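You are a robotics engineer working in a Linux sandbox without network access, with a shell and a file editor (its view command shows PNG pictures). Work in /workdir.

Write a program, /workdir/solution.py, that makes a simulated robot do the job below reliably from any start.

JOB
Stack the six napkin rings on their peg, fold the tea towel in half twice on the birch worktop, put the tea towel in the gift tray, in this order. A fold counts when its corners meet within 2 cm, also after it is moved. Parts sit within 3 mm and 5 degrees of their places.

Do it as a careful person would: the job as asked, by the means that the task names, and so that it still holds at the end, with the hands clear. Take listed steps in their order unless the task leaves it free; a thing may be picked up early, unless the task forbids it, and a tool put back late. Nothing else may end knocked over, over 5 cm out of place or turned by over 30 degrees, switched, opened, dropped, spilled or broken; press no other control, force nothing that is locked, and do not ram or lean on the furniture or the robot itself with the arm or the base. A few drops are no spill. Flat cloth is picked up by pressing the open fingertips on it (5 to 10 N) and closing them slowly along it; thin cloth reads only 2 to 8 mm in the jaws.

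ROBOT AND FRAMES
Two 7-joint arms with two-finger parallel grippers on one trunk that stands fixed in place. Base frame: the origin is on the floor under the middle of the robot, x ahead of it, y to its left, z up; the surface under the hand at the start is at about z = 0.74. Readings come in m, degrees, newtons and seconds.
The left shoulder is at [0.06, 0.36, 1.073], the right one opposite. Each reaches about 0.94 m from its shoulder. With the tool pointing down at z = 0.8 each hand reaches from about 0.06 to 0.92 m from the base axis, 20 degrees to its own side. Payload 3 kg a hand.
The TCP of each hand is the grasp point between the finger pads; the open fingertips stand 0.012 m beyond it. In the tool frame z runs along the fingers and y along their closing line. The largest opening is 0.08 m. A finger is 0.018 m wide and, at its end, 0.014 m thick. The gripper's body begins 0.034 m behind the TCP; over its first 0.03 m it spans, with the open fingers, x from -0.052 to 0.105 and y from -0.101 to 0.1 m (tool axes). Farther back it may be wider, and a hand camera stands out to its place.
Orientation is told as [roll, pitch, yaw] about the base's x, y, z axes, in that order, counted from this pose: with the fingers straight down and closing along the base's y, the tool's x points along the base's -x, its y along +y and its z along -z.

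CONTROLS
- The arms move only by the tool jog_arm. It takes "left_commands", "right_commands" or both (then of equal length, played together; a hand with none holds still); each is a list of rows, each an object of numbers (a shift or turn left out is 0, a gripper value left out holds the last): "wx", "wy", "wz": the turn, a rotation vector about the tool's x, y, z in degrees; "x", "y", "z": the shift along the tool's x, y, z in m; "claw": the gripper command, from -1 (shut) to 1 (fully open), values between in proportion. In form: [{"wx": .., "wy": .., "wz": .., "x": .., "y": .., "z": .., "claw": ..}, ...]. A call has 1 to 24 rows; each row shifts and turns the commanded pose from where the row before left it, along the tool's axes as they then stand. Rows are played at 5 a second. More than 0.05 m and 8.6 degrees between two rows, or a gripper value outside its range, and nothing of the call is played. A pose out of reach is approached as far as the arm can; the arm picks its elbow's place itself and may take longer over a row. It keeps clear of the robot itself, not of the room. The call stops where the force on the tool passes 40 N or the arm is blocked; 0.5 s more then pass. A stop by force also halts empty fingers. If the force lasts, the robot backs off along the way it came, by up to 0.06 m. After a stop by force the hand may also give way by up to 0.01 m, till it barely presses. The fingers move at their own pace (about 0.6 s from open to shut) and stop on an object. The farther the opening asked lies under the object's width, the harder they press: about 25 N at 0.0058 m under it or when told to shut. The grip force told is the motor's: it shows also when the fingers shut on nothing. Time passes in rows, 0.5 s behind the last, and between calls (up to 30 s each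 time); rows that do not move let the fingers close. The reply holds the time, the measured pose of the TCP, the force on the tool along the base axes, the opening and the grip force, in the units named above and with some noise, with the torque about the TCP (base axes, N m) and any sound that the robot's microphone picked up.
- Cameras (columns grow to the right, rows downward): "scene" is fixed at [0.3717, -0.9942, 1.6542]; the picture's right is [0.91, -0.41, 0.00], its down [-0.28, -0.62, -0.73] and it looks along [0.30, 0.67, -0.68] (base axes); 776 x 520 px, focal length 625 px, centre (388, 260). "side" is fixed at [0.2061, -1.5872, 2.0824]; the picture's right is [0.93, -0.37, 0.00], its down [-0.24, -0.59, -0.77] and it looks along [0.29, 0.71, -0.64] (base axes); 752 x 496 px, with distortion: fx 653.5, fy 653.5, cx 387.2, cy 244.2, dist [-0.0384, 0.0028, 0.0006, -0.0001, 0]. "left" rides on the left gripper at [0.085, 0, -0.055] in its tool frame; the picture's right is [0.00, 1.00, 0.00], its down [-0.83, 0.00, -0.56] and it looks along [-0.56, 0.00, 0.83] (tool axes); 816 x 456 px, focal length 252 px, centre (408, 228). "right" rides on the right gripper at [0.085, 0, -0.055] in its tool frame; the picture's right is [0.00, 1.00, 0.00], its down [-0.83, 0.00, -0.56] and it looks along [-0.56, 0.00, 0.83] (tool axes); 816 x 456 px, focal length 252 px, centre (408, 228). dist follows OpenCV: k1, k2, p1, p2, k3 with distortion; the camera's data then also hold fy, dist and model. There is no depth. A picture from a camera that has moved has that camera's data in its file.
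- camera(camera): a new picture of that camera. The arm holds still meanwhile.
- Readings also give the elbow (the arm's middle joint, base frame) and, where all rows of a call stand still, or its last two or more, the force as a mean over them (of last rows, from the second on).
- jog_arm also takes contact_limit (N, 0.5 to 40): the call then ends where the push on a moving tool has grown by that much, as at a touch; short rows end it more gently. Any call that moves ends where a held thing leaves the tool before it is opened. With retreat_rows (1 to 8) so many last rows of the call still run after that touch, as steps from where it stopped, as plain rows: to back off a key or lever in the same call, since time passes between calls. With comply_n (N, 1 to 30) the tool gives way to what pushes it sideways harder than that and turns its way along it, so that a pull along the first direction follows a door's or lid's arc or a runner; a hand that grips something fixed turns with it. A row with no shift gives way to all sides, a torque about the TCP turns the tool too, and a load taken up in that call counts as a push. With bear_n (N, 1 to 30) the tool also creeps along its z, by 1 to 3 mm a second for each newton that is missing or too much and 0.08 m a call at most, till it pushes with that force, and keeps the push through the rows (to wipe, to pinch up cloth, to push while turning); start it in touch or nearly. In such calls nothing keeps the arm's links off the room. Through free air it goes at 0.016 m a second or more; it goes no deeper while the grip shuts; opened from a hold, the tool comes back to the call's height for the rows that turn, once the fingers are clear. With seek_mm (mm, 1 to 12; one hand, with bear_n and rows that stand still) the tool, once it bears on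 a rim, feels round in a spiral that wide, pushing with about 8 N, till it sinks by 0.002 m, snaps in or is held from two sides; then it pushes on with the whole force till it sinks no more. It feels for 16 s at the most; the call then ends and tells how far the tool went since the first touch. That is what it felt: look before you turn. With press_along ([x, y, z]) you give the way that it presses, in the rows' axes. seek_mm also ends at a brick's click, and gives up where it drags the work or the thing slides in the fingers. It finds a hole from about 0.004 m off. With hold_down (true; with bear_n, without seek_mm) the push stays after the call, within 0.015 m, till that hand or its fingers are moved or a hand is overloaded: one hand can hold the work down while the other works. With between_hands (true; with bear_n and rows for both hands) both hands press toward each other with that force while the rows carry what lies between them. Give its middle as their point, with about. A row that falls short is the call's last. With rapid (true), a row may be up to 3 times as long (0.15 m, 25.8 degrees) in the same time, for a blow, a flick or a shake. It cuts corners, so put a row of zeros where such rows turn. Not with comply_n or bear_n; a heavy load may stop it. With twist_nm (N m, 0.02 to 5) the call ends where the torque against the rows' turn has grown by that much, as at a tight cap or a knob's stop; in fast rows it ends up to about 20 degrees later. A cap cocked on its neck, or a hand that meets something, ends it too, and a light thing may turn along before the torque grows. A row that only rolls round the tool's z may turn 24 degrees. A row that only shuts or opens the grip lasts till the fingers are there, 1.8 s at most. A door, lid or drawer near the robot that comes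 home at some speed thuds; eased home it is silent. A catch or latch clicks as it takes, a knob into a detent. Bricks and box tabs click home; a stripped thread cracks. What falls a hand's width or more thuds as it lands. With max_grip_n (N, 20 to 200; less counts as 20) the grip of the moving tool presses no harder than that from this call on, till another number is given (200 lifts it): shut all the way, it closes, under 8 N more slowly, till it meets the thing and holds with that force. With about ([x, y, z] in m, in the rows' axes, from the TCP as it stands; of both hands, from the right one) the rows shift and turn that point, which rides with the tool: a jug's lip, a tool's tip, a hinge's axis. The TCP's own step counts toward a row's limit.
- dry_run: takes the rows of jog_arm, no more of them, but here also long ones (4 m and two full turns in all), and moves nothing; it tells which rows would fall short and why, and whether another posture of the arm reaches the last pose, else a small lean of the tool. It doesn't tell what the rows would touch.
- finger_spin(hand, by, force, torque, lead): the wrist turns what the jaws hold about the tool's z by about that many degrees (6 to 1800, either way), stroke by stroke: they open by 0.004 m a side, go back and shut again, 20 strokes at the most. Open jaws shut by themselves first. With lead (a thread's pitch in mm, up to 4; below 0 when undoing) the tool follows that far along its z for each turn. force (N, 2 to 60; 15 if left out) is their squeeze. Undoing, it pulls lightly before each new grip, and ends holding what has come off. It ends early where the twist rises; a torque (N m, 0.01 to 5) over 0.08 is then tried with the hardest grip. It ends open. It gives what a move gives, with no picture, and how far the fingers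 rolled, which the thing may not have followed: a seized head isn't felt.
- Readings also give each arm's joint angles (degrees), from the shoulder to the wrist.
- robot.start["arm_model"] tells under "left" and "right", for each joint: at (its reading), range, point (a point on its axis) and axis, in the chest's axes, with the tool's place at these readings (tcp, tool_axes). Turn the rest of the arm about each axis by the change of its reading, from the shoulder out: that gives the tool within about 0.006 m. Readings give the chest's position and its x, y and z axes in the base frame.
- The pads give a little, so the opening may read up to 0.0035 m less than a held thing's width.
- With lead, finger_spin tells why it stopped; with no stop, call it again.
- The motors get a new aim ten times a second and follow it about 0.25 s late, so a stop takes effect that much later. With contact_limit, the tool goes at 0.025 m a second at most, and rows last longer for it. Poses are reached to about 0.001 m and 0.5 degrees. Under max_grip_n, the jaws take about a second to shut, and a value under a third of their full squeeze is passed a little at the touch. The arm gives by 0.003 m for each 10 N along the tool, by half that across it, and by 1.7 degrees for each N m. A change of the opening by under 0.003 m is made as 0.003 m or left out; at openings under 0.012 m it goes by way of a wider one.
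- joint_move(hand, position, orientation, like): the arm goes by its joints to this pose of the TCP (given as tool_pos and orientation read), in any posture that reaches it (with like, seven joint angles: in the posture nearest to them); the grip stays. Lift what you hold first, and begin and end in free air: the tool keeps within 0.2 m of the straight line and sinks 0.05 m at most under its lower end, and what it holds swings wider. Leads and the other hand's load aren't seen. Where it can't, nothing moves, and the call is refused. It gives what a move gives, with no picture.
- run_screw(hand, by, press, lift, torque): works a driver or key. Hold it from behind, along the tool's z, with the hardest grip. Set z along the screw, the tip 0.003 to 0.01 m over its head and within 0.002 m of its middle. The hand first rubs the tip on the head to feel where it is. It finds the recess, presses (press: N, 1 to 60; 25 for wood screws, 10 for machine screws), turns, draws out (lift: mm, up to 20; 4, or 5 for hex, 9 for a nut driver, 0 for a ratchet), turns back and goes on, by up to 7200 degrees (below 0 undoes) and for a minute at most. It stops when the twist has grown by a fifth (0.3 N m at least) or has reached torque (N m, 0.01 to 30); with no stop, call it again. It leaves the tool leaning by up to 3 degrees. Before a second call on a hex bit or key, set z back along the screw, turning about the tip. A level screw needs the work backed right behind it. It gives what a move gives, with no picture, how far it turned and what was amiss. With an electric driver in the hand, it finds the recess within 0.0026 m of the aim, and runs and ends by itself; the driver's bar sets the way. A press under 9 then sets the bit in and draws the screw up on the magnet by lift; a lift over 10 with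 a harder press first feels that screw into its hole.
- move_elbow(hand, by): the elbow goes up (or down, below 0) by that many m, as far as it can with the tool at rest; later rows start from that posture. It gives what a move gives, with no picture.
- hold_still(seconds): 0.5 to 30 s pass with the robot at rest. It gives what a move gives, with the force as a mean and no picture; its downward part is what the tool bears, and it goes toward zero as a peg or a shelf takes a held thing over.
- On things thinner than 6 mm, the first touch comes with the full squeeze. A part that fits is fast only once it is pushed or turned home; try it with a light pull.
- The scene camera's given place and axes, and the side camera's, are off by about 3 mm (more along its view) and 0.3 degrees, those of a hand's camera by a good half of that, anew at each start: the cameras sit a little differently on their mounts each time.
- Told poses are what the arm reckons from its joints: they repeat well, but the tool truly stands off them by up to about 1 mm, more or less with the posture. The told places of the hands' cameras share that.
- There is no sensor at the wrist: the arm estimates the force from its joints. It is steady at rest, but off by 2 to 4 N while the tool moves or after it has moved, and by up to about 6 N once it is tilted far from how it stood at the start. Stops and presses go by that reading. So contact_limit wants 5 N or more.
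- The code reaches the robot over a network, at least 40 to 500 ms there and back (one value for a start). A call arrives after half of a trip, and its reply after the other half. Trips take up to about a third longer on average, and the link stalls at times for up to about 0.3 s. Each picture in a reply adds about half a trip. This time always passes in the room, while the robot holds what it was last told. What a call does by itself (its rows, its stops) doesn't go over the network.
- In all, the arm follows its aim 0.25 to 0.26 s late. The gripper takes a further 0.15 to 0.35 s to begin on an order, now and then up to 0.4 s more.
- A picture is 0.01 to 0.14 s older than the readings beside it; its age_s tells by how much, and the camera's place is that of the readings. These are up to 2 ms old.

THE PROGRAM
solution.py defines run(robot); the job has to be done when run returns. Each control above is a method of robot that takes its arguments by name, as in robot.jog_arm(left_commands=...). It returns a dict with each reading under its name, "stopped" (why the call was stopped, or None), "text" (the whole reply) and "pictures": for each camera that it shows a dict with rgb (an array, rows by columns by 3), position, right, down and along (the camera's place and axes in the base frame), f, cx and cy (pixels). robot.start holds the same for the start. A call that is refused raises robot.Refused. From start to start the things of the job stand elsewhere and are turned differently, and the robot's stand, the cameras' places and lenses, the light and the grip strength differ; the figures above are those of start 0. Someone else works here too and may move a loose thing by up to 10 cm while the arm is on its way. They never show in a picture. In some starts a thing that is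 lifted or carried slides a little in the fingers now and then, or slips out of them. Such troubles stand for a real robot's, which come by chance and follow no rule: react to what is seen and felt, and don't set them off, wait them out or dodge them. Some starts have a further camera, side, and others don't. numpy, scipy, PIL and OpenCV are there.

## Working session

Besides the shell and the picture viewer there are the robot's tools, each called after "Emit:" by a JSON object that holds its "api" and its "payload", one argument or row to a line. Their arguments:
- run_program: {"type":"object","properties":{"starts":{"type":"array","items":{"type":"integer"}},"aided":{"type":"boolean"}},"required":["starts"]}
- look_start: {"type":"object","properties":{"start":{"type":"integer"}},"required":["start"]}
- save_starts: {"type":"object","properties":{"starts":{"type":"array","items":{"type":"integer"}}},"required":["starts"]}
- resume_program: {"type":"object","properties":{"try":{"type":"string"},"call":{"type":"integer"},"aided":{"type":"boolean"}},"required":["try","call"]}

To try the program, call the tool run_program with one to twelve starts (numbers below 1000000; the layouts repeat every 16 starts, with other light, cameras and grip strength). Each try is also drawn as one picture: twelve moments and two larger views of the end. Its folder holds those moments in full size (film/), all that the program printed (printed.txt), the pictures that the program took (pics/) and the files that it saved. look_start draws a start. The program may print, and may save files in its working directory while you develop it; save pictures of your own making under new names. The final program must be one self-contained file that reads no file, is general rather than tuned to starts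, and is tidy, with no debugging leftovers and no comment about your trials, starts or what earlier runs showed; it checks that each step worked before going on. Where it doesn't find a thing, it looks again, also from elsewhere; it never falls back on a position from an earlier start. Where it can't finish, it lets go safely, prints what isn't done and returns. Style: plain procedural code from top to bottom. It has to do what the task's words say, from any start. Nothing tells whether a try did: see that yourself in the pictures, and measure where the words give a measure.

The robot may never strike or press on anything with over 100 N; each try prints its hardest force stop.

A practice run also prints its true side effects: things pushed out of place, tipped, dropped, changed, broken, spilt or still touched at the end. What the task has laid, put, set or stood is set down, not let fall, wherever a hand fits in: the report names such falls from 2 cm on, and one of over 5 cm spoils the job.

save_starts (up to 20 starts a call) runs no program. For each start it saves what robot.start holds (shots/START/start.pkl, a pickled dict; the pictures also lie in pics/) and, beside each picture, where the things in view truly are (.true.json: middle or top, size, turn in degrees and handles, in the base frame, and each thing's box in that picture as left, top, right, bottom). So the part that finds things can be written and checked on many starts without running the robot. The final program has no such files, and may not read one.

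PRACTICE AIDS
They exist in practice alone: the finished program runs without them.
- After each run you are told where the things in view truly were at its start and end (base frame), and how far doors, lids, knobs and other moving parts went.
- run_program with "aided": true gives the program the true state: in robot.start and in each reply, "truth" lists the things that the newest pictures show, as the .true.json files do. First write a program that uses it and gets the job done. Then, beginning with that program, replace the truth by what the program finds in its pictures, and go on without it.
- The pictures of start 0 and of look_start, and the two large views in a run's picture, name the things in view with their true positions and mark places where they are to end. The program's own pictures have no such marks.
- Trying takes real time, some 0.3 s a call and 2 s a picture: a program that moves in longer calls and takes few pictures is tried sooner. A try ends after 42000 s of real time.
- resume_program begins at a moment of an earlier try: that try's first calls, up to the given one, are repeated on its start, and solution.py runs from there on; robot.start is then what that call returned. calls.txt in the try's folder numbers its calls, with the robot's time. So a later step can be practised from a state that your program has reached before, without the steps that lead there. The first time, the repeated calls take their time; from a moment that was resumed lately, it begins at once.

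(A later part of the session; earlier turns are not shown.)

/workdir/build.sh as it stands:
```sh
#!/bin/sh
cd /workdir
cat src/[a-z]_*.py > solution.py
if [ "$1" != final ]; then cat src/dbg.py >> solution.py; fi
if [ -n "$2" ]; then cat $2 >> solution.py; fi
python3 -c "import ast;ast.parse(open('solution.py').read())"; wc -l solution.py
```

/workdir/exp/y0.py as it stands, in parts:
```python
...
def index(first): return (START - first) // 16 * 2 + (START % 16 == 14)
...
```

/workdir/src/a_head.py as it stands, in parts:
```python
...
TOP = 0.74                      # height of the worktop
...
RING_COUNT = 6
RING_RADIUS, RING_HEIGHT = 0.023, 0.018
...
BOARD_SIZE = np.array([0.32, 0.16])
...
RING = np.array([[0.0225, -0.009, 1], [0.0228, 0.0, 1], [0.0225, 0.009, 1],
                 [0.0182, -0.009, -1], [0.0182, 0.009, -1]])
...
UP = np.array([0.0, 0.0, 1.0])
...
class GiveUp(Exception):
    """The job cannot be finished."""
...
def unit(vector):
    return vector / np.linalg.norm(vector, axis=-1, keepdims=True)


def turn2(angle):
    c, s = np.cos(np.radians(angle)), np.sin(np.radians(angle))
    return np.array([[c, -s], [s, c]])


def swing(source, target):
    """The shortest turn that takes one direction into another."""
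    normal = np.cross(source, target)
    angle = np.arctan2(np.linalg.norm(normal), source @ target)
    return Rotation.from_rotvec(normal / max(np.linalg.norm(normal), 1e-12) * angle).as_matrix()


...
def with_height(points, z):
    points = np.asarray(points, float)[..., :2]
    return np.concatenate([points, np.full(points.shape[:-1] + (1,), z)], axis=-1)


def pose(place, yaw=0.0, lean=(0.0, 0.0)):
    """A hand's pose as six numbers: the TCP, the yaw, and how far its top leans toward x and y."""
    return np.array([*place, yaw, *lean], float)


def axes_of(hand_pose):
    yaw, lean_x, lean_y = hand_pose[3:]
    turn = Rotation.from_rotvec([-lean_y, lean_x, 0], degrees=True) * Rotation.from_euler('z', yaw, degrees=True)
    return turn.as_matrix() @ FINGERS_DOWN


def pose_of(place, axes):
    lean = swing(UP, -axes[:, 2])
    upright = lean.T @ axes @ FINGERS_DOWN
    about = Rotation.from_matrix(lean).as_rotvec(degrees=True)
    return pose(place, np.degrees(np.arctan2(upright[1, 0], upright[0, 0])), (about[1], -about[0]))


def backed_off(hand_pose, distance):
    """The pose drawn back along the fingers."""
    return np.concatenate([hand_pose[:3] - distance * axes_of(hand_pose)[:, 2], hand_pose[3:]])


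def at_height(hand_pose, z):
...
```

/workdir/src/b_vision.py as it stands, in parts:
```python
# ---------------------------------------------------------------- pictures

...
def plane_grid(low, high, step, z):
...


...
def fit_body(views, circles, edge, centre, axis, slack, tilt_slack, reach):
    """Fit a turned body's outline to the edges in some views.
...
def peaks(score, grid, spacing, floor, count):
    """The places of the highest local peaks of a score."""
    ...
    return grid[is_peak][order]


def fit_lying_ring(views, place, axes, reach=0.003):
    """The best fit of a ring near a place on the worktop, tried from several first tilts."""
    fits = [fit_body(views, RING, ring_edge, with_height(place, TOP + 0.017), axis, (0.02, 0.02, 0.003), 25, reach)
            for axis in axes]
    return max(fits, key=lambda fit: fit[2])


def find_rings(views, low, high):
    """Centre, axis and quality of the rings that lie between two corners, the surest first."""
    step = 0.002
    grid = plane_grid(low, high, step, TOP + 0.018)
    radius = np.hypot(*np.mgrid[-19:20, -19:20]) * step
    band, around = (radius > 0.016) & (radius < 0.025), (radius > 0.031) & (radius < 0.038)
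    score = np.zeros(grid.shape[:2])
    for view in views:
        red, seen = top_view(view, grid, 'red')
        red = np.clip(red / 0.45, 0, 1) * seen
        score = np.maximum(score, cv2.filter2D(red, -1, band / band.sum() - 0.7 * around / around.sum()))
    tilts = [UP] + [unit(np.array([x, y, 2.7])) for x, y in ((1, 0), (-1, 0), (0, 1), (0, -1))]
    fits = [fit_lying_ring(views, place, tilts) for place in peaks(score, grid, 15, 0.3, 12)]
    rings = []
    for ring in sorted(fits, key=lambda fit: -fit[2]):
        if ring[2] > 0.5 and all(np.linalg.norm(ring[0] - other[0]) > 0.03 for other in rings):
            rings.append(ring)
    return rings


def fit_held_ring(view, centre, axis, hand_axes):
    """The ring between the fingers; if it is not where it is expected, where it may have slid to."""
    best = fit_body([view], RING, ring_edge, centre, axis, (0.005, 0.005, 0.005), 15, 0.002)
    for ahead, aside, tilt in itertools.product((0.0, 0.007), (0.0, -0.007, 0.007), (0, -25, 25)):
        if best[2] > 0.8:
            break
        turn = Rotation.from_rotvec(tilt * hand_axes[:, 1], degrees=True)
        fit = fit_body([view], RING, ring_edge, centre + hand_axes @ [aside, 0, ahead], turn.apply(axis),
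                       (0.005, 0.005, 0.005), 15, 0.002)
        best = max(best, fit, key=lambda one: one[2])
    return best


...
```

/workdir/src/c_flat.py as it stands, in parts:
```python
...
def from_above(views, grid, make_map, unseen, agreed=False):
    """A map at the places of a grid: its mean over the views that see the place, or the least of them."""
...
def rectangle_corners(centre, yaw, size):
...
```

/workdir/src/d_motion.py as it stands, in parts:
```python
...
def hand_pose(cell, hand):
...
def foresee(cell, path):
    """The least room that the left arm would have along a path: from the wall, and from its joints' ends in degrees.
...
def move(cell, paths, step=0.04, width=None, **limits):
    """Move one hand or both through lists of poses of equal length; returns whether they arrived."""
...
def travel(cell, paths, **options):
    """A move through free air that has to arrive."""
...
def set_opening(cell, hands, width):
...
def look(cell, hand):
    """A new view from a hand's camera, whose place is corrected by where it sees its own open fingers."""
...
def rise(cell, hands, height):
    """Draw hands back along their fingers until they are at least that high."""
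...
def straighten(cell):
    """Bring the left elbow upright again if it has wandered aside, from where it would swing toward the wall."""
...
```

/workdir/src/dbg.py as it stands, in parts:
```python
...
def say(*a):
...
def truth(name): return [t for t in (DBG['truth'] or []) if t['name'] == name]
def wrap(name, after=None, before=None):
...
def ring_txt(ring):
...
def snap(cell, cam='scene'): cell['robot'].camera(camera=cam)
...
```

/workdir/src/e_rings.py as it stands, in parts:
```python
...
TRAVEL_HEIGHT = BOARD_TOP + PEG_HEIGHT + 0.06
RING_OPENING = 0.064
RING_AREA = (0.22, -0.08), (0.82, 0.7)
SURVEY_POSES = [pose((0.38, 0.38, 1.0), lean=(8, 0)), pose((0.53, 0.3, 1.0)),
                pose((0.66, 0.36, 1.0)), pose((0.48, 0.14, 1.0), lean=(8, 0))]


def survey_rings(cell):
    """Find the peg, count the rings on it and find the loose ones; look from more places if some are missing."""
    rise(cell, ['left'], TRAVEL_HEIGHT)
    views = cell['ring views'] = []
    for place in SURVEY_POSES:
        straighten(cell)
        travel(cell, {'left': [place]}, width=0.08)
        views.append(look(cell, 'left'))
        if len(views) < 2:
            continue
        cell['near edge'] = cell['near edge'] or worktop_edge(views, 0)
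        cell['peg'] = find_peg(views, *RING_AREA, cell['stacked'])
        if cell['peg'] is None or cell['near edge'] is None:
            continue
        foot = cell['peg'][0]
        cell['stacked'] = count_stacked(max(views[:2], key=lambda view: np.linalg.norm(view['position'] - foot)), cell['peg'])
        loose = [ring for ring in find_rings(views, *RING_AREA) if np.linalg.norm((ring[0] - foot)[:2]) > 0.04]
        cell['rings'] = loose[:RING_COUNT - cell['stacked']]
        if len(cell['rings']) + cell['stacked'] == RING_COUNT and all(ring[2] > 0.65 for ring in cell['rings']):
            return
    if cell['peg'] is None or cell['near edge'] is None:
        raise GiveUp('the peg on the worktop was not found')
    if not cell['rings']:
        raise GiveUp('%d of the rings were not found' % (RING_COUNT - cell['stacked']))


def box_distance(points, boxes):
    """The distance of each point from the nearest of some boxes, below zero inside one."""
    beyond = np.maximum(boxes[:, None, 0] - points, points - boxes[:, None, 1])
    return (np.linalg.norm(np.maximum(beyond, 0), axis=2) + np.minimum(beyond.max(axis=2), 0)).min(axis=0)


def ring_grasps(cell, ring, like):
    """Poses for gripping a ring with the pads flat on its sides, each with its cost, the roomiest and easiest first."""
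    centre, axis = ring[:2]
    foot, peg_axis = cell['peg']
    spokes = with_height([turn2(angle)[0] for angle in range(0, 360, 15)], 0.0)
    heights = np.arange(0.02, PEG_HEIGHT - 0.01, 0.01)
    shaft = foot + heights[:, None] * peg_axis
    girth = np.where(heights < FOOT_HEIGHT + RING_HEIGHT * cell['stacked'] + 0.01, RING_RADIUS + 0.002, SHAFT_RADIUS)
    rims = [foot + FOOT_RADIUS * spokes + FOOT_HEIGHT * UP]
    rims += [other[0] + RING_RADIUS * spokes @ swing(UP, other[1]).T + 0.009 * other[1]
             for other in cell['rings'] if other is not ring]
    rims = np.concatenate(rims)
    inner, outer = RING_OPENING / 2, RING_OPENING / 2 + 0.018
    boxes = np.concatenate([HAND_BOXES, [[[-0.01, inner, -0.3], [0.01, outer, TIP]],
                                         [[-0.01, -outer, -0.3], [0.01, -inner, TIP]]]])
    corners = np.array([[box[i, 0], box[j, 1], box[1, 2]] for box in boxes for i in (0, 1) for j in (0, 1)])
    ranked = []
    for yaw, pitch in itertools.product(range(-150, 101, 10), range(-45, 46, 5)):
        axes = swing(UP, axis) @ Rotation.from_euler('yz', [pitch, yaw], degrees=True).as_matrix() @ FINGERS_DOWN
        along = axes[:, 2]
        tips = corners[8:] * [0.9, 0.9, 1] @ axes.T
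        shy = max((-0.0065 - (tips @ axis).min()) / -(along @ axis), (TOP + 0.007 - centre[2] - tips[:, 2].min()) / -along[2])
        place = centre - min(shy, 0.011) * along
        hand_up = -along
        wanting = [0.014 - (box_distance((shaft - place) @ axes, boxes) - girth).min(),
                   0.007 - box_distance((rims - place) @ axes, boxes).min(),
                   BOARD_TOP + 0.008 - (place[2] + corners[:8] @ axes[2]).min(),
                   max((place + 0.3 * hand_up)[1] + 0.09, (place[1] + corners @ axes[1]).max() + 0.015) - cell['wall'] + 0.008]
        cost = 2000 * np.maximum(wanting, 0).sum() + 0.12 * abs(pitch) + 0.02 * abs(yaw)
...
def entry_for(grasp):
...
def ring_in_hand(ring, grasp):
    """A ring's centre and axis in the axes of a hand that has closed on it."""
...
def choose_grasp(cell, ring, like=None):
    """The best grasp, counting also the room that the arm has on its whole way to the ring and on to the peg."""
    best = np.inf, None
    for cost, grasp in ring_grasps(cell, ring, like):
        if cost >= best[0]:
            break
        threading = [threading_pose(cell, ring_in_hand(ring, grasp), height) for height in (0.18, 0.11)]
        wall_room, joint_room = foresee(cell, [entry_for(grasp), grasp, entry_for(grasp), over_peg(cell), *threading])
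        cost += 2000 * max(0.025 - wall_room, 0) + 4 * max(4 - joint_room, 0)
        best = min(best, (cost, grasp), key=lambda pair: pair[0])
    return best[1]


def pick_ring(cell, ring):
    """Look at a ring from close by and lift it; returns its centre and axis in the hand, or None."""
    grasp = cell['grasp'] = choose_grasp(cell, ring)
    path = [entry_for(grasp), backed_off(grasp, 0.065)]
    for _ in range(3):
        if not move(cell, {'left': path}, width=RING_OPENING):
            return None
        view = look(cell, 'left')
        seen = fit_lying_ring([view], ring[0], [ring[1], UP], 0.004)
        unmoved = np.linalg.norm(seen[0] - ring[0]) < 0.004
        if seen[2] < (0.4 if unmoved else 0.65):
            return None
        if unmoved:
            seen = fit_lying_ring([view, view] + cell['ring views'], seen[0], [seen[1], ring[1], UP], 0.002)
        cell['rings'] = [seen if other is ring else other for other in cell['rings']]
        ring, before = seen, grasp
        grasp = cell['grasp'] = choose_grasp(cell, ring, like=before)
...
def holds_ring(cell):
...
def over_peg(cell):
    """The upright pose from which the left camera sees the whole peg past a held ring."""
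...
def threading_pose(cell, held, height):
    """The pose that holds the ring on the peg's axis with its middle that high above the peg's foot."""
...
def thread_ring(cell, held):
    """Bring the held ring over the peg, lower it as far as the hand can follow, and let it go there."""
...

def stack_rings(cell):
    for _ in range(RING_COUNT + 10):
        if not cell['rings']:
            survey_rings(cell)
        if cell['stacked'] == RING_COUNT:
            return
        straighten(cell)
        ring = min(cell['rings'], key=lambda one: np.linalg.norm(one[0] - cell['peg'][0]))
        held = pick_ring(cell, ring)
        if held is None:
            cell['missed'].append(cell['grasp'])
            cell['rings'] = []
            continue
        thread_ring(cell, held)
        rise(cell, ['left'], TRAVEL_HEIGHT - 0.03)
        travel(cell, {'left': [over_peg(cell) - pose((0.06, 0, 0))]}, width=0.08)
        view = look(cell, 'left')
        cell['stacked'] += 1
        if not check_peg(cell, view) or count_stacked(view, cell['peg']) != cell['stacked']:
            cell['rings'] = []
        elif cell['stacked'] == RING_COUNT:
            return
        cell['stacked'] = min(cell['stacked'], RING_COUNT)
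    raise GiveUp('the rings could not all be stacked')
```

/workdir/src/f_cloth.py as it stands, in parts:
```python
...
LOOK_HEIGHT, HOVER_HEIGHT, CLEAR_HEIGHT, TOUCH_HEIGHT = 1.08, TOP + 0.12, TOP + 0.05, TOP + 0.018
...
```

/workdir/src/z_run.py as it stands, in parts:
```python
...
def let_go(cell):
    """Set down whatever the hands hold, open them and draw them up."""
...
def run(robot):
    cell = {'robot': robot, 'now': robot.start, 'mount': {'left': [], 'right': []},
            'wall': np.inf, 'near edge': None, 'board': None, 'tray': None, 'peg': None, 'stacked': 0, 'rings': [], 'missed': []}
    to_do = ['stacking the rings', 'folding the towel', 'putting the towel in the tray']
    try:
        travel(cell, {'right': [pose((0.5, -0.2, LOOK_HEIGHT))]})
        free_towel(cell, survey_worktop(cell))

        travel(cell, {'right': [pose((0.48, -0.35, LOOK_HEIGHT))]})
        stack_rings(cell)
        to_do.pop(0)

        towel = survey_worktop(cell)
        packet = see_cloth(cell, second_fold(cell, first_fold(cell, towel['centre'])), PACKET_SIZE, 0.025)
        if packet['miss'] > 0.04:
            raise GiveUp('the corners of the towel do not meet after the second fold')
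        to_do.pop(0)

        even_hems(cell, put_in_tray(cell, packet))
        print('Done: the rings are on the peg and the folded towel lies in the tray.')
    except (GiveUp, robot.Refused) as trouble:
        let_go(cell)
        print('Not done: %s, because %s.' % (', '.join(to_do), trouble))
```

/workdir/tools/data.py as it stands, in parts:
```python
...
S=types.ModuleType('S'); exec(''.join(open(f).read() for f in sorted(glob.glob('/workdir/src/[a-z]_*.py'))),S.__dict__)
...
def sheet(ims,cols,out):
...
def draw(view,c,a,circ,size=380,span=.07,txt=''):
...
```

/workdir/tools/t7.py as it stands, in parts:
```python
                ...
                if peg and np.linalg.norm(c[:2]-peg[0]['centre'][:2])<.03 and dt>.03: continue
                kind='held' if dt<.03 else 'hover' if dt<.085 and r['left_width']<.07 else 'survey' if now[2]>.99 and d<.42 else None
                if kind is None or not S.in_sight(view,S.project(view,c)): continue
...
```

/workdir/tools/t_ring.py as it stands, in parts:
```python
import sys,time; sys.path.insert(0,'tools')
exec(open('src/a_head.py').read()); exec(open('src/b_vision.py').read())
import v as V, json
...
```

View /workdir/view/a.png

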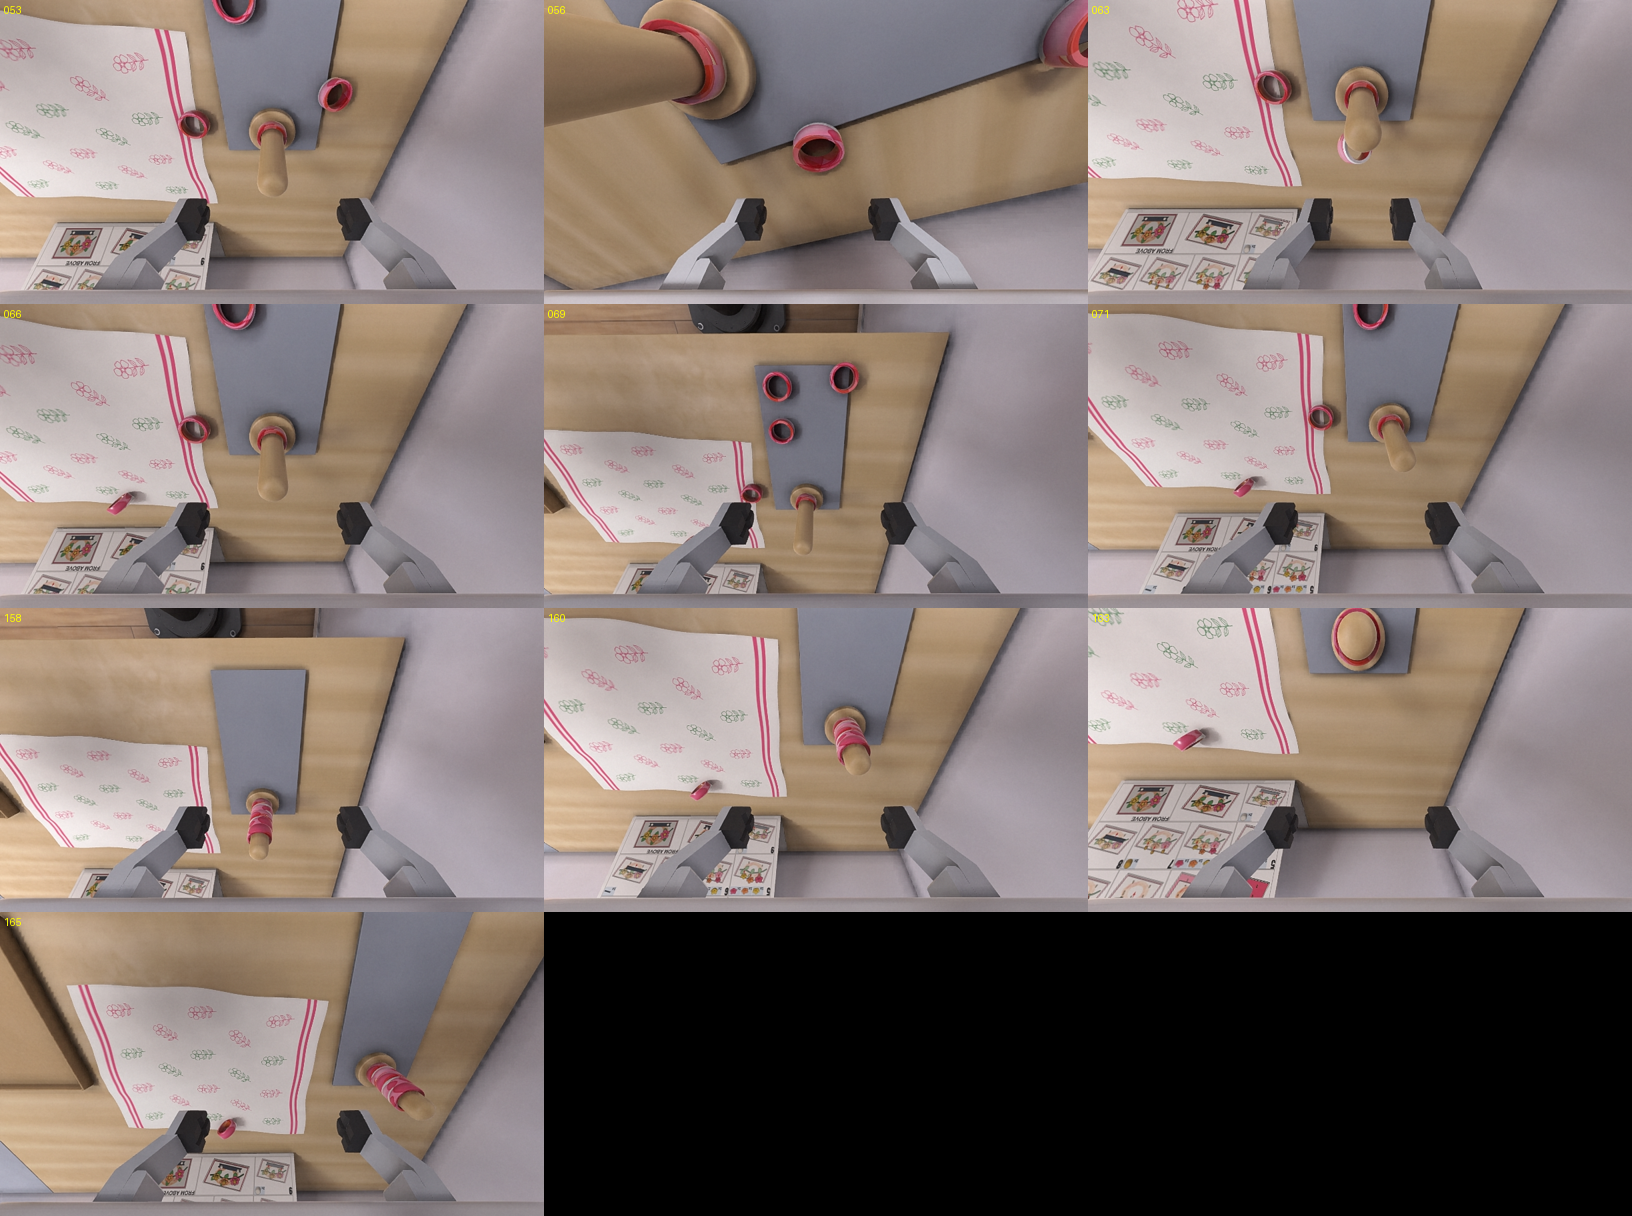

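```bash
cd /workdir; cp -r src old/src_061; python3 - <<'E'
import re
p='src/b_vision.py'; s=open(p).read()
old=s[s.index('def fit_lying_ring'):s.index('def find_rings')]
new='''def on_edge(axis):
    """Whether a ring with that axis stands on its edge."""
    return abs(axis[2]) < 0.5


def fit_loose_ring(views, place, axes, reach=0.003):
    """The best fit of a ring near a place on the worktop, tried from several first axes."""
    fits = [fit_body(views, RING, ring_edge, with_height(place, TOP + (0.026 if on_edge(axis) else 0.017)), axis,
                     (0.02, 0.02, 0.003), 25, reach) for axis in axes]
    return max(fits, key=lambda fit: fit[2])


'''
s=s.replace(old,new).replace('fit_lying_ring','fit_loose_ring')
new2='''def find_standing_rings(views, low, high):
    """The same for rings that stand on their edge: all views show red at the height of their top."""
    grid = plane_grid(low, high, 0.002, TOP + 1.8 * RING_RADIUS)
    red = from_above(views, grid, lambda view: np.clip(view['red'] / 0.35, 0, 1), 0.0, agreed=True)
    headings = with_height([turn2(angle)[0] for angle in range(0, 180, 20)], 0.0)
    fits = [fit_loose_ring(views, place, headings, 0.005) for place in peaks(ndimage.gaussian_filter(red, 3), grid, 15, 0.15, 5)]
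    return sorted((fit for fit in fits if fit[2] > 0.5 and on_edge(fit[1])), key=lambda fit: -fit[2])


def fit_held_ring'''
s=s.replace('def fit_held_ring',new2)
open(p,'w').write(s)
p='src/e_rings.py'; s=open(p).read().replace('fit_lying_ring','fit_loose_ring'); open(p,'w').write(s)
E
cat > /tmp/t.py <<'E'
exec(open('tools/data.py').read())
import time
def load(run,ns):
    mount={'left':[],'right':[]}; out=[]
    for n in ns:
        p=V.load(f'runs/{run}/pics/{n}_left.png')
        class R:
            def camera(self,camera): return {'pictures':{camera:p}}
        out.append(S.look({'robot':R(),'now':{'left_width':.08},'mount':mount},'left'))
    return out
vs=load('061_start1509',['158','160','163','165'])
lo,hi=(0.2,-0.25),(0.88,0.7)
grid = S.plane_grid(lo,hi, 0.002, S.TOP + 1.8 * S.RING_RADIUS)
red = S.from_above(vs, grid, lambda view: np.clip(view['red'] / 0.35, 0, 1), 0.0, agreed=True)
sm=S.ndimage.gaussian_filter(red,3)
H=S.with_height([S.turn2(a)[0] for a in range(0,180,20)],0.0)
for pl in S.peaks(sm,grid,15,.1,8):
    i=np.round((pl[:2]-lo)/.002).astype(int); t=time.time()
    print(pl, sm[i[0],i[1]], S.fit_loose_ring(vs,pl,H,.005), time.time()-t)
r=S.find_standing_rings(vs,lo,hi); print(r)
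ims=[cv2.resize(np.repeat((red*255).astype(np.uint8)[...,None],3,2),(530,380))]+[draw(v,r[0][0],r[0][1],S.RING,span=.1) for v in vs[1:]]
sheet(ims,4,'view/a.png')
E
python3 /tmp/t.py
```

```text
[0.726  0.03   0.7814] 0.92145014 (array([0.7281, 0.0278, 0.7649]), array([-0.8419, -0.5394, -0.0181]), np.float64(0.5357917570498916)) 0.919360876083374
[ 0.874  -0.116   0.7814] 0.7637699 (array([ 0.8733, -0.1169,  0.7671]), array([-0.0411, -0.9949,  0.0926]), np.float64(0.42290748898678415)) 0.5313546657562256
[ 0.446  -0.154   0.7814] 0.7340303 (array([ 0.4466, -0.1459,  0.7654]), array([ 0.9979, -0.0249,  0.0595]), np.float64(0.29457364341085274)) 0.5315113067626953
[0.594  0.36   0.7814] 0.43891132 (array([0.5923, 0.3576, 0.7689]), array([0.9907, 0.1322, 0.0329]), np.float64(0.2450199203187251)) 0.924196720123291
[ 0.446  -0.122   0.7814] 0.3741569 (array([ 0.4461, -0.135 ,  0.7662]), array([0.9997, 0.0002, 0.0251]), np.float64(0.30223880597014924)) 0.6721649169921875
[0.854  0.064  0.7814] 0.34469748 (array([0.8416, 0.0659, 0.7656]), array([ 0.7457, -0.4119, -0.5237]), np.float64(0.18143459915611815)) 0.7068662643432617
[ 0.878  -0.042   0.7814] 0.2671808 (array([ 0.8705, -0.0422,  0.7665]), array([-0.3913, -0.905 , -0.1672]), np.float64(0.5508982035928144)) 0.5237419605255127
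[0.24   0.404  0.7814] 0.25840387 (array([0.2424, 0.4056, 0.766 ]), array([ 0.9938,  0.0009, -0.1112]), np.float64(0.011111111111111112)) 0.5990133285522461
[(array([0.7281, 0.0278, 0.7649]), array([-0.8419, -0.5394, -0.0181]), np.float64(0.5357917570498916))]
```

View /workdir/view/a.png

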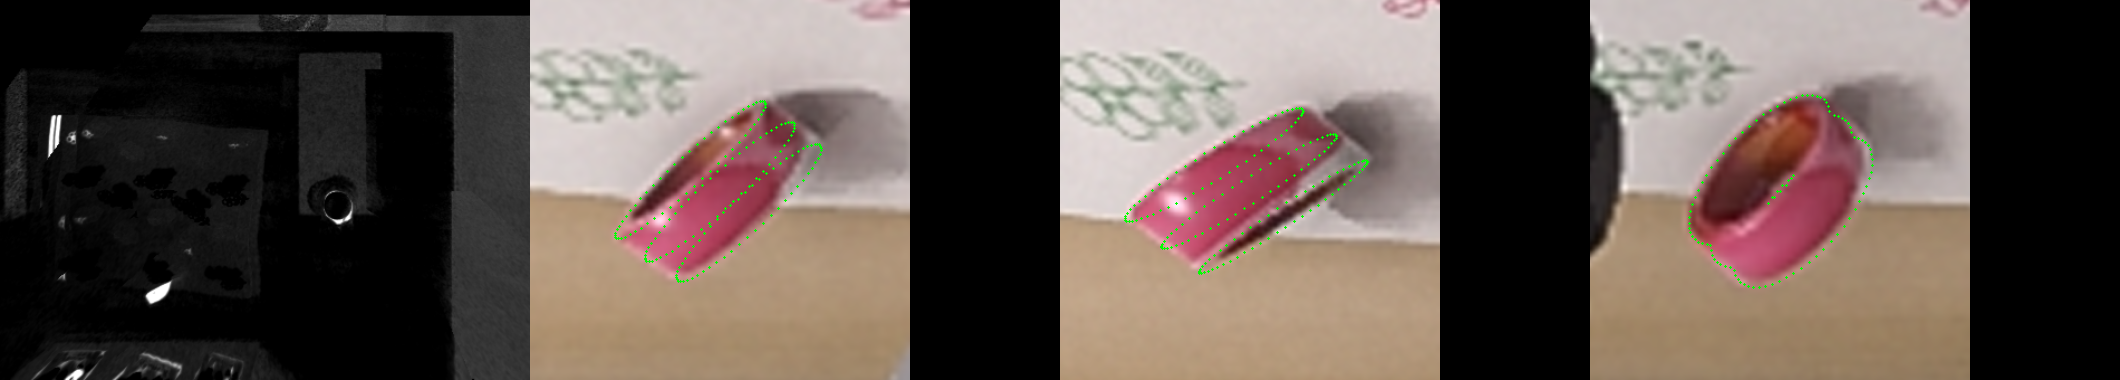

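```bash
cd /workdir; python3 - <<'E'
p='src/b_vision.py'; s=open(p).read()
old=s[s.index('def find_standing_rings'):s.index('def fit_held_ring')]
new='''def find_standing_rings(views, low, high):
    """The same for rings that stand on their edge, whose top is red from all sides; judged by the views into their bore."""
    grid = plane_grid(low, high, 0.002, TOP + 1.8 * RING_RADIUS)
    red = from_above(views, grid, lambda view: np.clip(view['red'] / 0.35, 0, 1), 0.0, agreed=True)
    headings = with_height([turn2(angle)[0] for angle in range(0, 180, 20)], 0.0)
    fits = []
    for place in peaks(ndimage.gaussian_filter(red, 3), grid, 15, 0.15, 6):
        centre, axis, _ = fit_loose_ring(views, place, headings, 0.005)
        fits.append(fit_loose_ring([view for view in views if abs(unit(view['position'] - centre) @ axis) > 0.1], centre, [axis]))
    return sorted((fit for fit in fits if fit[2] > 0.6 and on_edge(fit[1])), key=lambda fit: -fit[2])


'''
s=s.replace(old,new); open(p,'w').write(s)

p='src/e_rings.py'; s=open(p).read()
s=s.replace('''RING_AREA = (0.22, -0.08), (0.82, 0.7)
''','''RING_AREA = (0.22, -0.08), (0.82, 0.7)
STRAY_AREA = (0.22, -0.25), (0.82, 0.7)
''')
s=s.replace('''pose((0.48, 0.14, 1.0), lean=(8, 0))]

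''','''pose((0.48, 0.14, 1.0), lean=(8, 0))]
SEARCH_POSES = [pose((0.42, -0.08, 1.0), lean=(8, 0)), pose((0.66, -0.04, 1.0)), pose((0.72, 0.18, 1.0))]


def view_from(cell, place):
    straighten(cell)
    travel(cell, {'left': [place]}, width=0.08)
    return look(cell, 'left')


def off_peg(cell, rings):
    return [ring for ring in rings if np.linalg.norm((ring[0] - cell['peg'][0])[:2]) > 0.04]

''')
s=s.replace('''        straighten(cell)
        travel(cell, {'left': [place]}, width=0.08)
        views.append(look(cell, 'left'))
        if len(views) < 2:''','''        views.append(view_from(cell, place))
        if len(views) < 2:''')
s=s.replace('''        loose = [ring for ring in find_rings(views, *RING_AREA) if np.linalg.norm((ring[0] - foot)[:2]) > 0.04]
        cell['rings'] = loose[:RING_COUNT - cell['stacked']]
''','''        cell['rings'] = off_peg(cell, find_rings(views, *RING_AREA))[:RING_COUNT - cell['stacked']]
''')
s=s.replace('''    if not cell['rings']:
        raise GiveUp('%d of the rings were not found' % (RING_COUNT - cell['stacked']))
''','''    if not cell['rings']:
        search_stray_ring(cell)


def search_stray_ring(cell):
    """Look farther afield for a ring that has rolled away, and may have stayed on its edge."""
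    views = cell['ring views']
    views += [view_from(cell, place) for place in SEARCH_POSES]
    found = off_peg(cell, find_rings(views, *STRAY_AREA) + find_standing_rings(views, *STRAY_AREA))
    if not found:
        raise GiveUp('%d of the rings were not found' % (RING_COUNT - cell['stacked']))
    cell['rings'] = [max(found, key=lambda ring: ring[2])]
''')
s=s.replace('''    centre, axis = ring[:2]
    foot, peg_axis = cell['peg']
''','''    centre, axis = ring[0], UP if on_edge(ring[1]) else ring[1]
    foot, peg_axis = cell['peg']
''')
s=s.replace('''        along = axes[:, 2]
        tips =''','''        if abs(axes[:, 1] @ ring[1]) > 0.15:
            continue
        along = axes[:, 2]
        tips =''')
s=s.replace('''        threading = [threading_pose(cell, ring_in_hand(ring, grasp), height) for height in (0.18, 0.11)]
        wall_room, joint_room = foresee(cell, [entry_for(grasp), grasp, entry_for(grasp), over_peg(cell), *threading])
''','''        path = [entry_for(grasp), grasp, entry_for(grasp), over_peg(cell)]
        if not on_edge(ring[1]):
            path += [threading_pose(cell, ring_in_hand(ring, grasp), height) for height in (0.18, 0.11)]
        wall_room, joint_room = foresee(cell, path)
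''')
s=s.replace('''def stack_rings(cell):''','''def lay_ring_flat(cell, held):
    """Set a ring that was taken standing down beside the board, leaning so that it settles on its face."""
    spot = 0.5, cell['board'][:, 1].min() - 0.12, TOP + 0.02
    down = max((pose(spot, lean=(lean, 0)) for lean in (-12, 50)), key=lambda one: abs(axes_of(one)[2] @ held[1]))
    move(cell, {'left': [pose(with_height(spot, TRAVEL_HEIGHT)), at_height(down, TOP + 0.1), at_height(down, TOP + 0.04)]})
    if holds_ring(cell):
        move(cell, {'left': [down]}, step=0.005, contact_limit=6)
        set_opening(cell, ['left'], RING_OPENING)
        move(cell, {'left': [backed_off(down, 0.05)]}, step=0.02)
    now = hand_pose(cell, 'left')
    travel(cell, {'left': [pose(with_height(now, max(now[2], TRAVEL_HEIGHT)))]})


def stack_rings(cell):''')
s=s.replace('''            cell['rings'] = []
            continue
        thread_ring(cell, held)
''','''            cell['rings'] = []
            continue
        if on_edge(ring[1]):
            lay_ring_flat(cell, held)
            continue
        thread_ring(cell, held)
''')
open(p,'w').write(s)
p='src/z_run.py'; s=open(p).read()
s=s.replace("pose((0.48, -0.35, LOOK_HEIGHT))","pose((0.48, -0.48, LOOK_HEIGHT))"); open(p,'w').write(s)
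E
diff -r old/src_061 src | head -150
cat > exp/s0.py <<'E'
def _f(cell):
    travel(cell, {'right': [pose((0.48, -0.48, LOOK_HEIGHT))]})
    stack_rings(cell); say('stacked all'); snap(cell)
def _cell(robot):
    return {'robot': robot, 'now': robot.start, 'mount': {'left': [], 'right': []}, 'wall': .59, 'near edge': None, 'missed': [],
            'board': rectangle_corners(np.array([.453, .355]), 0, BOARD_SIZE), 'tray': None, 'peg': None, 'stacked': 5, 'rings': []}
wrap('lay_ring_flat', lambda r, cell, held: (snap(cell), say('laid', [(t['centre'], t['tilt']) for t in truth('napkin ring') if t['centre'][2] < .77])))
wrap('find_standing_rings', lambda r, *a: say('standing', [ring_txt(g) for g in r]))
def _run(robot):
    cell = _cell(robot)
    try: _f(cell)
    except GiveUp as e: say('GiveUp:', e); let_go(cell)
E
./build.sh dbg exp/s0.py; grep -h "edges" runs/059_start1477/dbg.txt runs/053_start1461/dbg.txt 2>/dev/null | head -2 | cut -c1-150
```

```text
diff -r old/src_061/b_vision.py src/b_vision.py
171,174c171,179
< def fit_lying_ring(views, place, axes, reach=0.003):
<     """The best fit of a ring near a place on the worktop, tried from several first tilts."""
<     fits = [fit_body(views, RING, ring_edge, with_height(place, TOP + 0.017), axis, (0.02, 0.02, 0.003), 25, reach)
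<             for axis in axes]
---
> def on_edge(axis):
>     """Whether a ring with that axis stands on its edge."""
>     return abs(axis[2]) < 0.5
> 
> 
> def fit_loose_ring(views, place, axes, reach=0.003):
>     """The best fit of a ring near a place on the worktop, tried from several first axes."""
>     fits = [fit_body(views, RING, ring_edge, with_height(place, TOP + (0.026 if on_edge(axis) else 0.017)), axis,
>                      (0.02, 0.02, 0.003), 25, reach) for axis in axes]
190c195
<     fits = [fit_lying_ring(views, place, tilts) for place in peaks(score, grid, 15, 0.3, 12)]
---
>     fits = [fit_loose_ring(views, place, tilts) for place in peaks(score, grid, 15, 0.3, 12)]
195a201,212
> 
> 
> def find_standing_rings(views, low, high):
>     """The same for rings that stand on their edge, whose top is red from all sides; judged by the views into their bore."""
>     grid = plane_grid(low, high, 0.002, TOP + 1.8 * RING_RADIUS)
>     red = from_above(views, grid, lambda view: np.clip(view['red'] / 0.35, 0, 1), 0.0, agreed=True)
>     headings = with_height([turn2(angle)[0] for angle in range(0, 180, 20)], 0.0)
>     fits = []
>     for place in peaks(ndimage.gaussian_filter(red, 3), grid, 15, 0.15, 6):
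>         centre, axis, _ = fit_loose_ring(views, place, headings, 0.005)
>         fits.append(fit_loose_ring([view for view in views if abs(unit(view['position'] - centre) @ axis) > 0.1], centre, [axis]))
>     return sorted((fit for fit in fits if fit[2] > 0.6 and on_edge(fit[1])), key=lambda fit: -fit[2])
diff -r old/src_061/e_rings.py src/e_rings.py
5a6
> STRAY_AREA = (0.22, -0.25), (0.82, 0.7)
7a9,19
> SEARCH_POSES = [pose((0.42, -0.08, 1.0), lean=(8, 0)), pose((0.66, -0.04, 1.0)), pose((0.72, 0.18, 1.0))]
> 
> 
> def view_from(cell, place):
>     straighten(cell)
>     travel(cell, {'left': [place]}, width=0.08)
>     return look(cell, 'left')
> 
> 
> def off_peg(cell, rings):
>     return [ring for ring in rings if np.linalg.norm((ring[0] - cell['peg'][0])[:2]) > 0.04]
15,17c27
<         straighten(cell)
<         travel(cell, {'left': [place]}, width=0.08)
<         views.append(look(cell, 'left'))
---
>         views.append(view_from(cell, place))
26,27c36
<         loose = [ring for ring in find_rings(views, *RING_AREA) if np.linalg.norm((ring[0] - foot)[:2]) > 0.04]
<         cell['rings'] = loose[:RING_COUNT - cell['stacked']]
---
>         cell['rings'] = off_peg(cell, find_rings(views, *RING_AREA))[:RING_COUNT - cell['stacked']]
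32a42,50
>         search_stray_ring(cell)
> 
> 
> def search_stray_ring(cell):
>     """Look farther afield for a ring that has rolled away, and may have stayed on its edge."""
>     views = cell['ring views']
>     views += [view_from(cell, place) for place in SEARCH_POSES]
>     found = off_peg(cell, find_rings(views, *STRAY_AREA) + find_standing_rings(views, *STRAY_AREA))
>     if not found:
33a52
>     cell['rings'] = [max(found, key=lambda ring: ring[2])]
44c63
<     centre, axis = ring[:2]
---
>     centre, axis = ring[0], UP if on_edge(ring[1]) else ring[1]
60a80,81
>         if abs(axes[:, 1] @ ring[1]) > 0.15:
>             continue
95,96c116,119
<         threading = [threading_pose(cell, ring_in_hand(ring, grasp), height) for height in (0.18, 0.11)]
<         wall_room, joint_room = foresee(cell, [entry_for(grasp), grasp, entry_for(grasp), over_peg(cell), *threading])
---
>         path = [entry_for(grasp), grasp, entry_for(grasp), over_peg(cell)]
>         if not on_edge(ring[1]):
>             path += [threading_pose(cell, ring_in_hand(ring, grasp), height) for height in (0.18, 0.11)]
>         wall_room, joint_room = foresee(cell, path)
110c133
<         seen = fit_lying_ring([view], ring[0], [ring[1], UP], 0.004)
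---
>         seen = fit_loose_ring([view], ring[0], [ring[1], UP], 0.004)
115c138
<             seen = fit_lying_ring([view, view] + cell['ring views'], seen[0], [seen[1], ring[1], UP], 0.002)
---
>             seen = fit_loose_ring([view, view] + cell['ring views'], seen[0], [seen[1], ring[1], UP], 0.002)
223a247,259
> def lay_ring_flat(cell, held):
>     """Set a ring that was taken standing down beside the board, leaning so that it settles on its face."""
>     spot = 0.5, cell['board'][:, 1].min() - 0.12, TOP + 0.02
>     down = max((pose(spot, lean=(lean, 0)) for lean in (-12, 50)), key=lambda one: abs(axes_of(one)[2] @ held[1]))
>     move(cell, {'left': [pose(with_height(spot, TRAVEL_HEIGHT)), at_height(down, TOP + 0.1), at_height(down, TOP + 0.04)]})
>     if holds_ring(cell):
>         move(cell, {'left': [down]}, step=0.005, contact_limit=6)
>         set_opening(cell, ['left'], RING_OPENING)
>         move(cell, {'left': [backed_off(down, 0.05)]}, step=0.02)
>     now = hand_pose(cell, 'left')
>     travel(cell, {'left': [pose(with_height(now, max(now[2], TRAVEL_HEIGHT)))]})
> 
> 
235a272,274
>             continue
>         if on_edge(ring[1]):
>             lay_ring_flat(cell, held)
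diff -r old/src_061/z_run.py src/z_run.py
22c22
<         travel(cell, {'right': [pose((0.48, -0.35, LOOK_HEIGHT))]})
---
>         travel(cell, {'right': [pose((0.48, -0.48, LOOK_HEIGHT))]})
1583 solution.py
[28 t=49] survey 2 views; edges 0.25 0.59 stacked 0 peg [0.5695 0.3559 0.7493] tilt 0.7 err [0.2, 1.3, 0.8] true tilt 0 mount [[-1.2, 0.4, -2.7], [-1.
```

Emit:
{"api": "resume_program", "payload": {
  "try": "061_start1509",
  "call": 129,
  "aided": true
}}

```text
start 1509: the program ran to its end; ended at 288 s after 50 calls; force stops 0; side effects: none; picture: runs/062_start1509/film.png
truly, at the start (base frame, m): napkin ring middle [0.326, 0.313, 0.758], turned 90.0 degrees; napkin ring middle [0.313, 0.424, 0.758], turned 114.0 degrees; napkin ring middle [0.404, 0.313, 0.758], turned -130.0 degrees; napkin ring middle [0.56, 0.266, 0.757], turned 59.0 degrees; napkin ring middle [0.474, 0.351, 0.758], turned -86.0 degrees; napkin ring middle [0.511, 0.448, 0.754], turned 43.0 degrees; tea towel middle [0.587, 0.049, 0.741], its own corners [[0.771, 0.275, 0.741], [0.434, 0.289, 0.754], [0.41, -0.168, 0.741], [0.746, -0.185, 0.741]], 100% lying open; birch worktop top [0.648, -0.01, 0.74], turned -90.0 degrees; gift tray top [0.46, -0.387, 0.744], turned -90.0 degrees; wooden peg middle [0.57, 0.355, 0.818], turned -90.0 degrees; ring board middle [0.453, 0.355, 0.744], turned -90.0 degrees
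truly, at the end (base frame, m): napkin ring middle [0.57, 0.355, 0.828], turned 70.0 degrees; napkin ring middle [0.57, 0.355, 0.846], turned 125.0 degrees; napkin ring middle [0.569, 0.355, 0.81], turned -131.0 degrees; napkin ring middle [0.569, 0.356, 0.792], turned -11.0 degrees; napkin ring middle [0.569, 0.355, 0.774], turned -108.0 degrees; napkin ring middle [0.569, 0.356, 0.864], turned -72.0 degrees; tea towel middle [0.586, -0.001, 0.741], its own corners [[0.77, 0.224, 0.741], [0.434, 0.243, 0.741], [0.407, -0.217, 0.741], [0.743, -0.236, 0.741]], 100% lying open; birch worktop top [0.648, -0.01, 0.74], turned -90.0 degrees; gift tray top [0.46, -0.387, 0.744], turned -90.0 degrees; wooden peg middle [0.57, 0.355, 0.818], turned -90.0 degrees; ring board middle [0.453, 0.355, 0.744], turned -90.0 degrees; gift tray middle [0.46, -0.387, 0.752], turned -90.0 degrees
```

```bash
cd /workdir; cut -c1-230 runs/062_start1509/dbg.txt
```

```text
[3 t=197] joint_move [2.6, 4.1, 3.8, 124.5, -0.6, 51.6, 6.8] [0.164, 0.3501, 1.382]
[7 t=200] count 5
[9 t=204] count 5
[11 t=211] count 5
[17 t=226] standing ['[0.728 0.028 0.765] tilt 92 q0.67 err [1.2, -0.1, 1.5] true tilt 91']
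[17 t=226] survey 7 views; edges 0.25 0.59 stacked 5 peg [0.5706 0.3552 0.7483] tilt 0.3 err [0.8, 0.6, -0.2] true tilt 0 mount [[-0.8, 0.2, -0.4], [-0.8, 0.2, -0.6]]
[17 t=226]      [0.728 0.028 0.765] tilt 92 q0.67 err [1.2, -0.1, 1.5] true tilt 91
[17 t=226] grasp [0.728 0.028 0.765] tilt 92 q0.67 err [1.2, -0.1, 1.5] true tilt 91 -> [ 0.728  0.028  0.77  30.     0.    -0.   ] [ 0.158 39.803]
[19 t=242] grasp [0.728 0.028 0.764] tilt 92 q0.67 err [0.6, 0.0, 0.9] true tilt 91 -> [ 0.728  0.028  0.769 30.     0.    -0.   ] [ 0.23  39.901]
[23 t=250] picked ([0.3, 0.0, 5.2], array([ 1.  , -0.04,  0.03])) w 0.044 elbow [0.3121, 0.2471, 1.247]
[25 t=256] STOP jog_arm {'contact_limit': 6} stopped in row 5 (left hand): the force on the tool changed by as much as was asked; the commanded pose now lies on the row's line, as far along as the tool got [0.5004, 0.1554, 0.7652]
[25 t=256] SHORT {'left': [-0.0, -0.0, -0.005, 0.039, 0.3, 0.254]} {'step': 0.005, 'contact_limit': 6} [9.9, 47.0, 10.3, 98.7, 7.7, 82.4, 15.9]
[29 t=260] laid [([0.502, 0.149, 0.75], 0)]
[33 t=265] count 5
[33 t=265] survey 2 views; edges 0.25 0.59 stacked 5 peg [0.571  0.3551 0.749 ] tilt 0.5 err [0.6, 0.5, 0.5] true tilt 0 mount [[-0.8, 0.3, -0.5], [-0.8, 0.2, -0.6]]
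[33 t=265]      [0.503 0.149 0.754] tilt 4 q1.00 err [1.1, 0.2, 3.7] true tilt 0
[33 t=265] grasp [0.503 0.149 0.754] tilt 4 q1.00 err [1.1, 0.2, 3.7] true tilt 0 -> [ 0.503  0.149  0.76  -0.     3.495 -0.373] [ 0.124 35.528]
[35 t=271] grasp [0.503 0.148 0.752] tilt 1 q0.95 err [0.8, -0.6, 1.8] true tilt 0 -> [0.503 0.148 0.759 0.    0.514 0.347] [ 0.154 34.931]
[39 t=278] picked ([-0.5, 0.0, 8.3], array([-0.,  0., -1.])) w 0.0445 elbow [0.139, 0.323, 1.3881]
[41 t=280] in hand ([-1.4, -0.4, 10.8], array([ 0.02, -0.01, -1.  ]), '[0.587 0.356 0.941] tilt 2 q0.00 err [1.0, -0.2, -0.5] true tilt 1')
[41 t=280] peg True [0.5708 0.3556 0.7496] tilt 0.3 err [0.9, 0.9, 1.1] true tilt 0 q0.92
[43 t=281] in hand ([-2.6, -0.5, 11.6], array([ 0.03, -0.01, -1.  ]), '[0.572 0.356 0.905] tilt 0 q0.00 err [2.4, -0.3, -1.8] true tilt 1')
[43 t=281]    low peg [0.5706 0.3552 0.7497] tilt 0.3 err [0.3, 0.4, 1.2] true tilt 0 q0.81
[45 t=284]    low peg [0.57   0.3555 0.7502] tilt 0.3 err [0.2, 0.8, 1.7] true tilt 0 q0.77
[49 t=288] peg True [0.5709 0.3552 0.7494] tilt 0.7 err [0.5, 0.8, 0.9] true tilt 0 q0.90
[49 t=288] count 6
[49 t=288] stacked all
[50 t=288] end, real time 247.4440402984619
```

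View /workdir/runs/062_start1509/film.png

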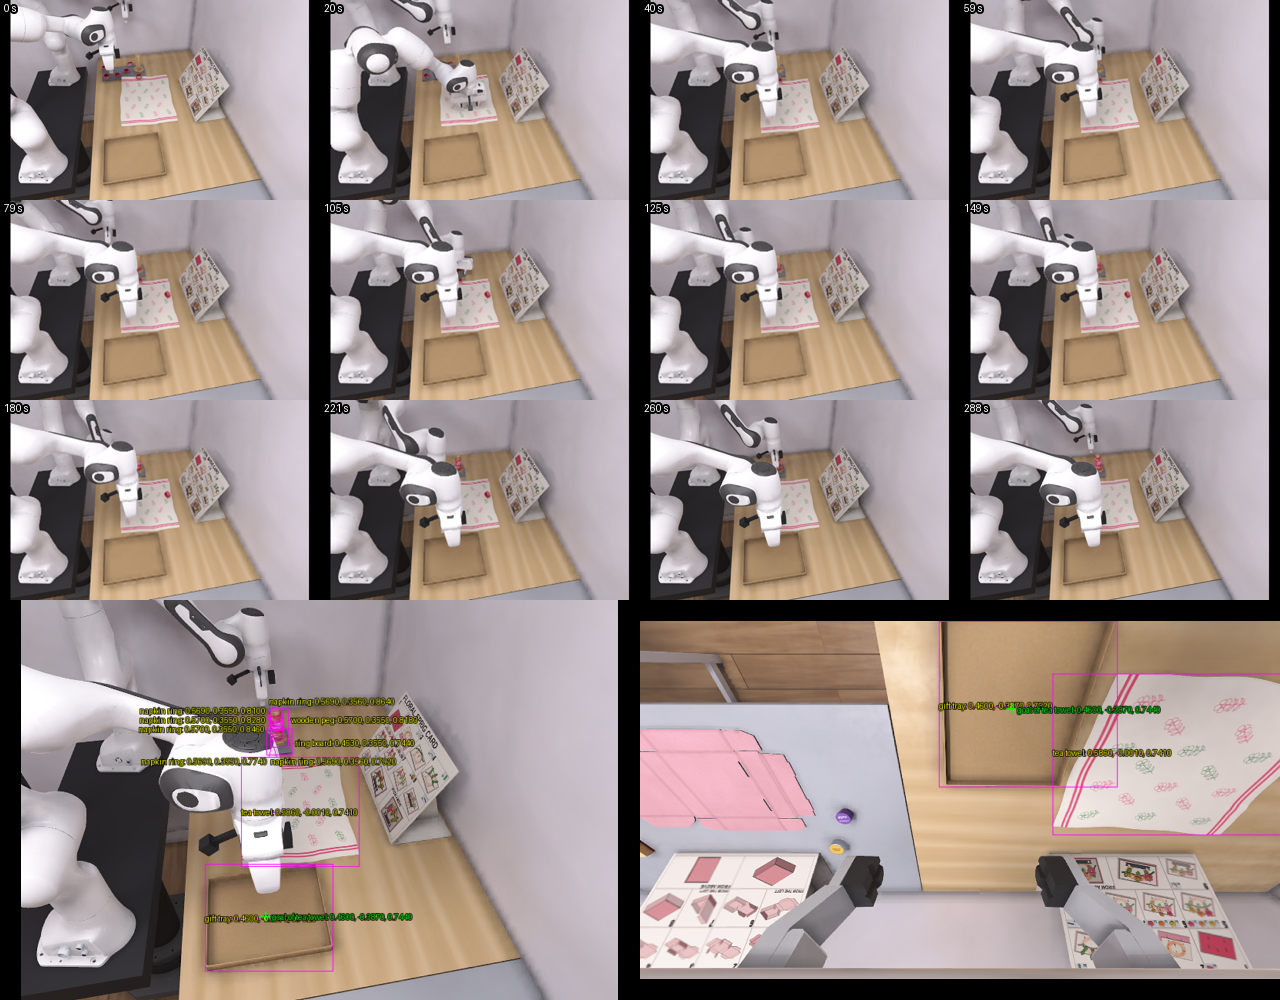

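```bash
cd /workdir; sed -i 's/if fit\[2\] > 0.6 and on_edge(fit\[1\]))/if fit[2] > 0.5 and on_edge(fit[1]))/' src/b_vision.py; cat exp/s0.py > exp/s1.py; cat >> exp/s1.py <<'E'
SPOTS = [(0.40, 0.36, .009, 80), (0.33, 0.10, 0, -45), (0.55, -0.20, .001, 0), (0.72, 0.47, 0, -80), (0.47, 0.21, .001, 50), (0.74, -0.12, .001, -20)]
_lay = lay_ring_flat
def lay_ring_flat(cell, held):
    if not SPOTS: return _lay(cell, held)
    x, y, z, yaw = SPOTS.pop(0)
    A = swing(axes_of(pose((0, 0, 0), yaw)) @ held[1], unit(with_height(axes_of(pose((0, 0, 0), yaw)) @ held[1], 0))) @ axes_of(pose((0, 0, 0), yaw))
    down = pose_of(np.array([x, y, TOP + z + .0225]) - A @ held[0], A)
    move(cell, {'left': [at_height(down, TRAVEL_HEIGHT), at_height(down, down[2] + .015)]})
    move(cell, {'left': [down]}, step=.004, contact_limit=6)
    set_opening(cell, ['left'], .064); rise(cell, ['left'], TRAVEL_HEIGHT); snap(cell)
    say('STOOD', [(t['centre'], t['tilt']) for t in truth('napkin ring') if t['centre'][2] < .7735])
E
./build.sh dbg exp/s1.py
```

```text
1594 solution.py
```

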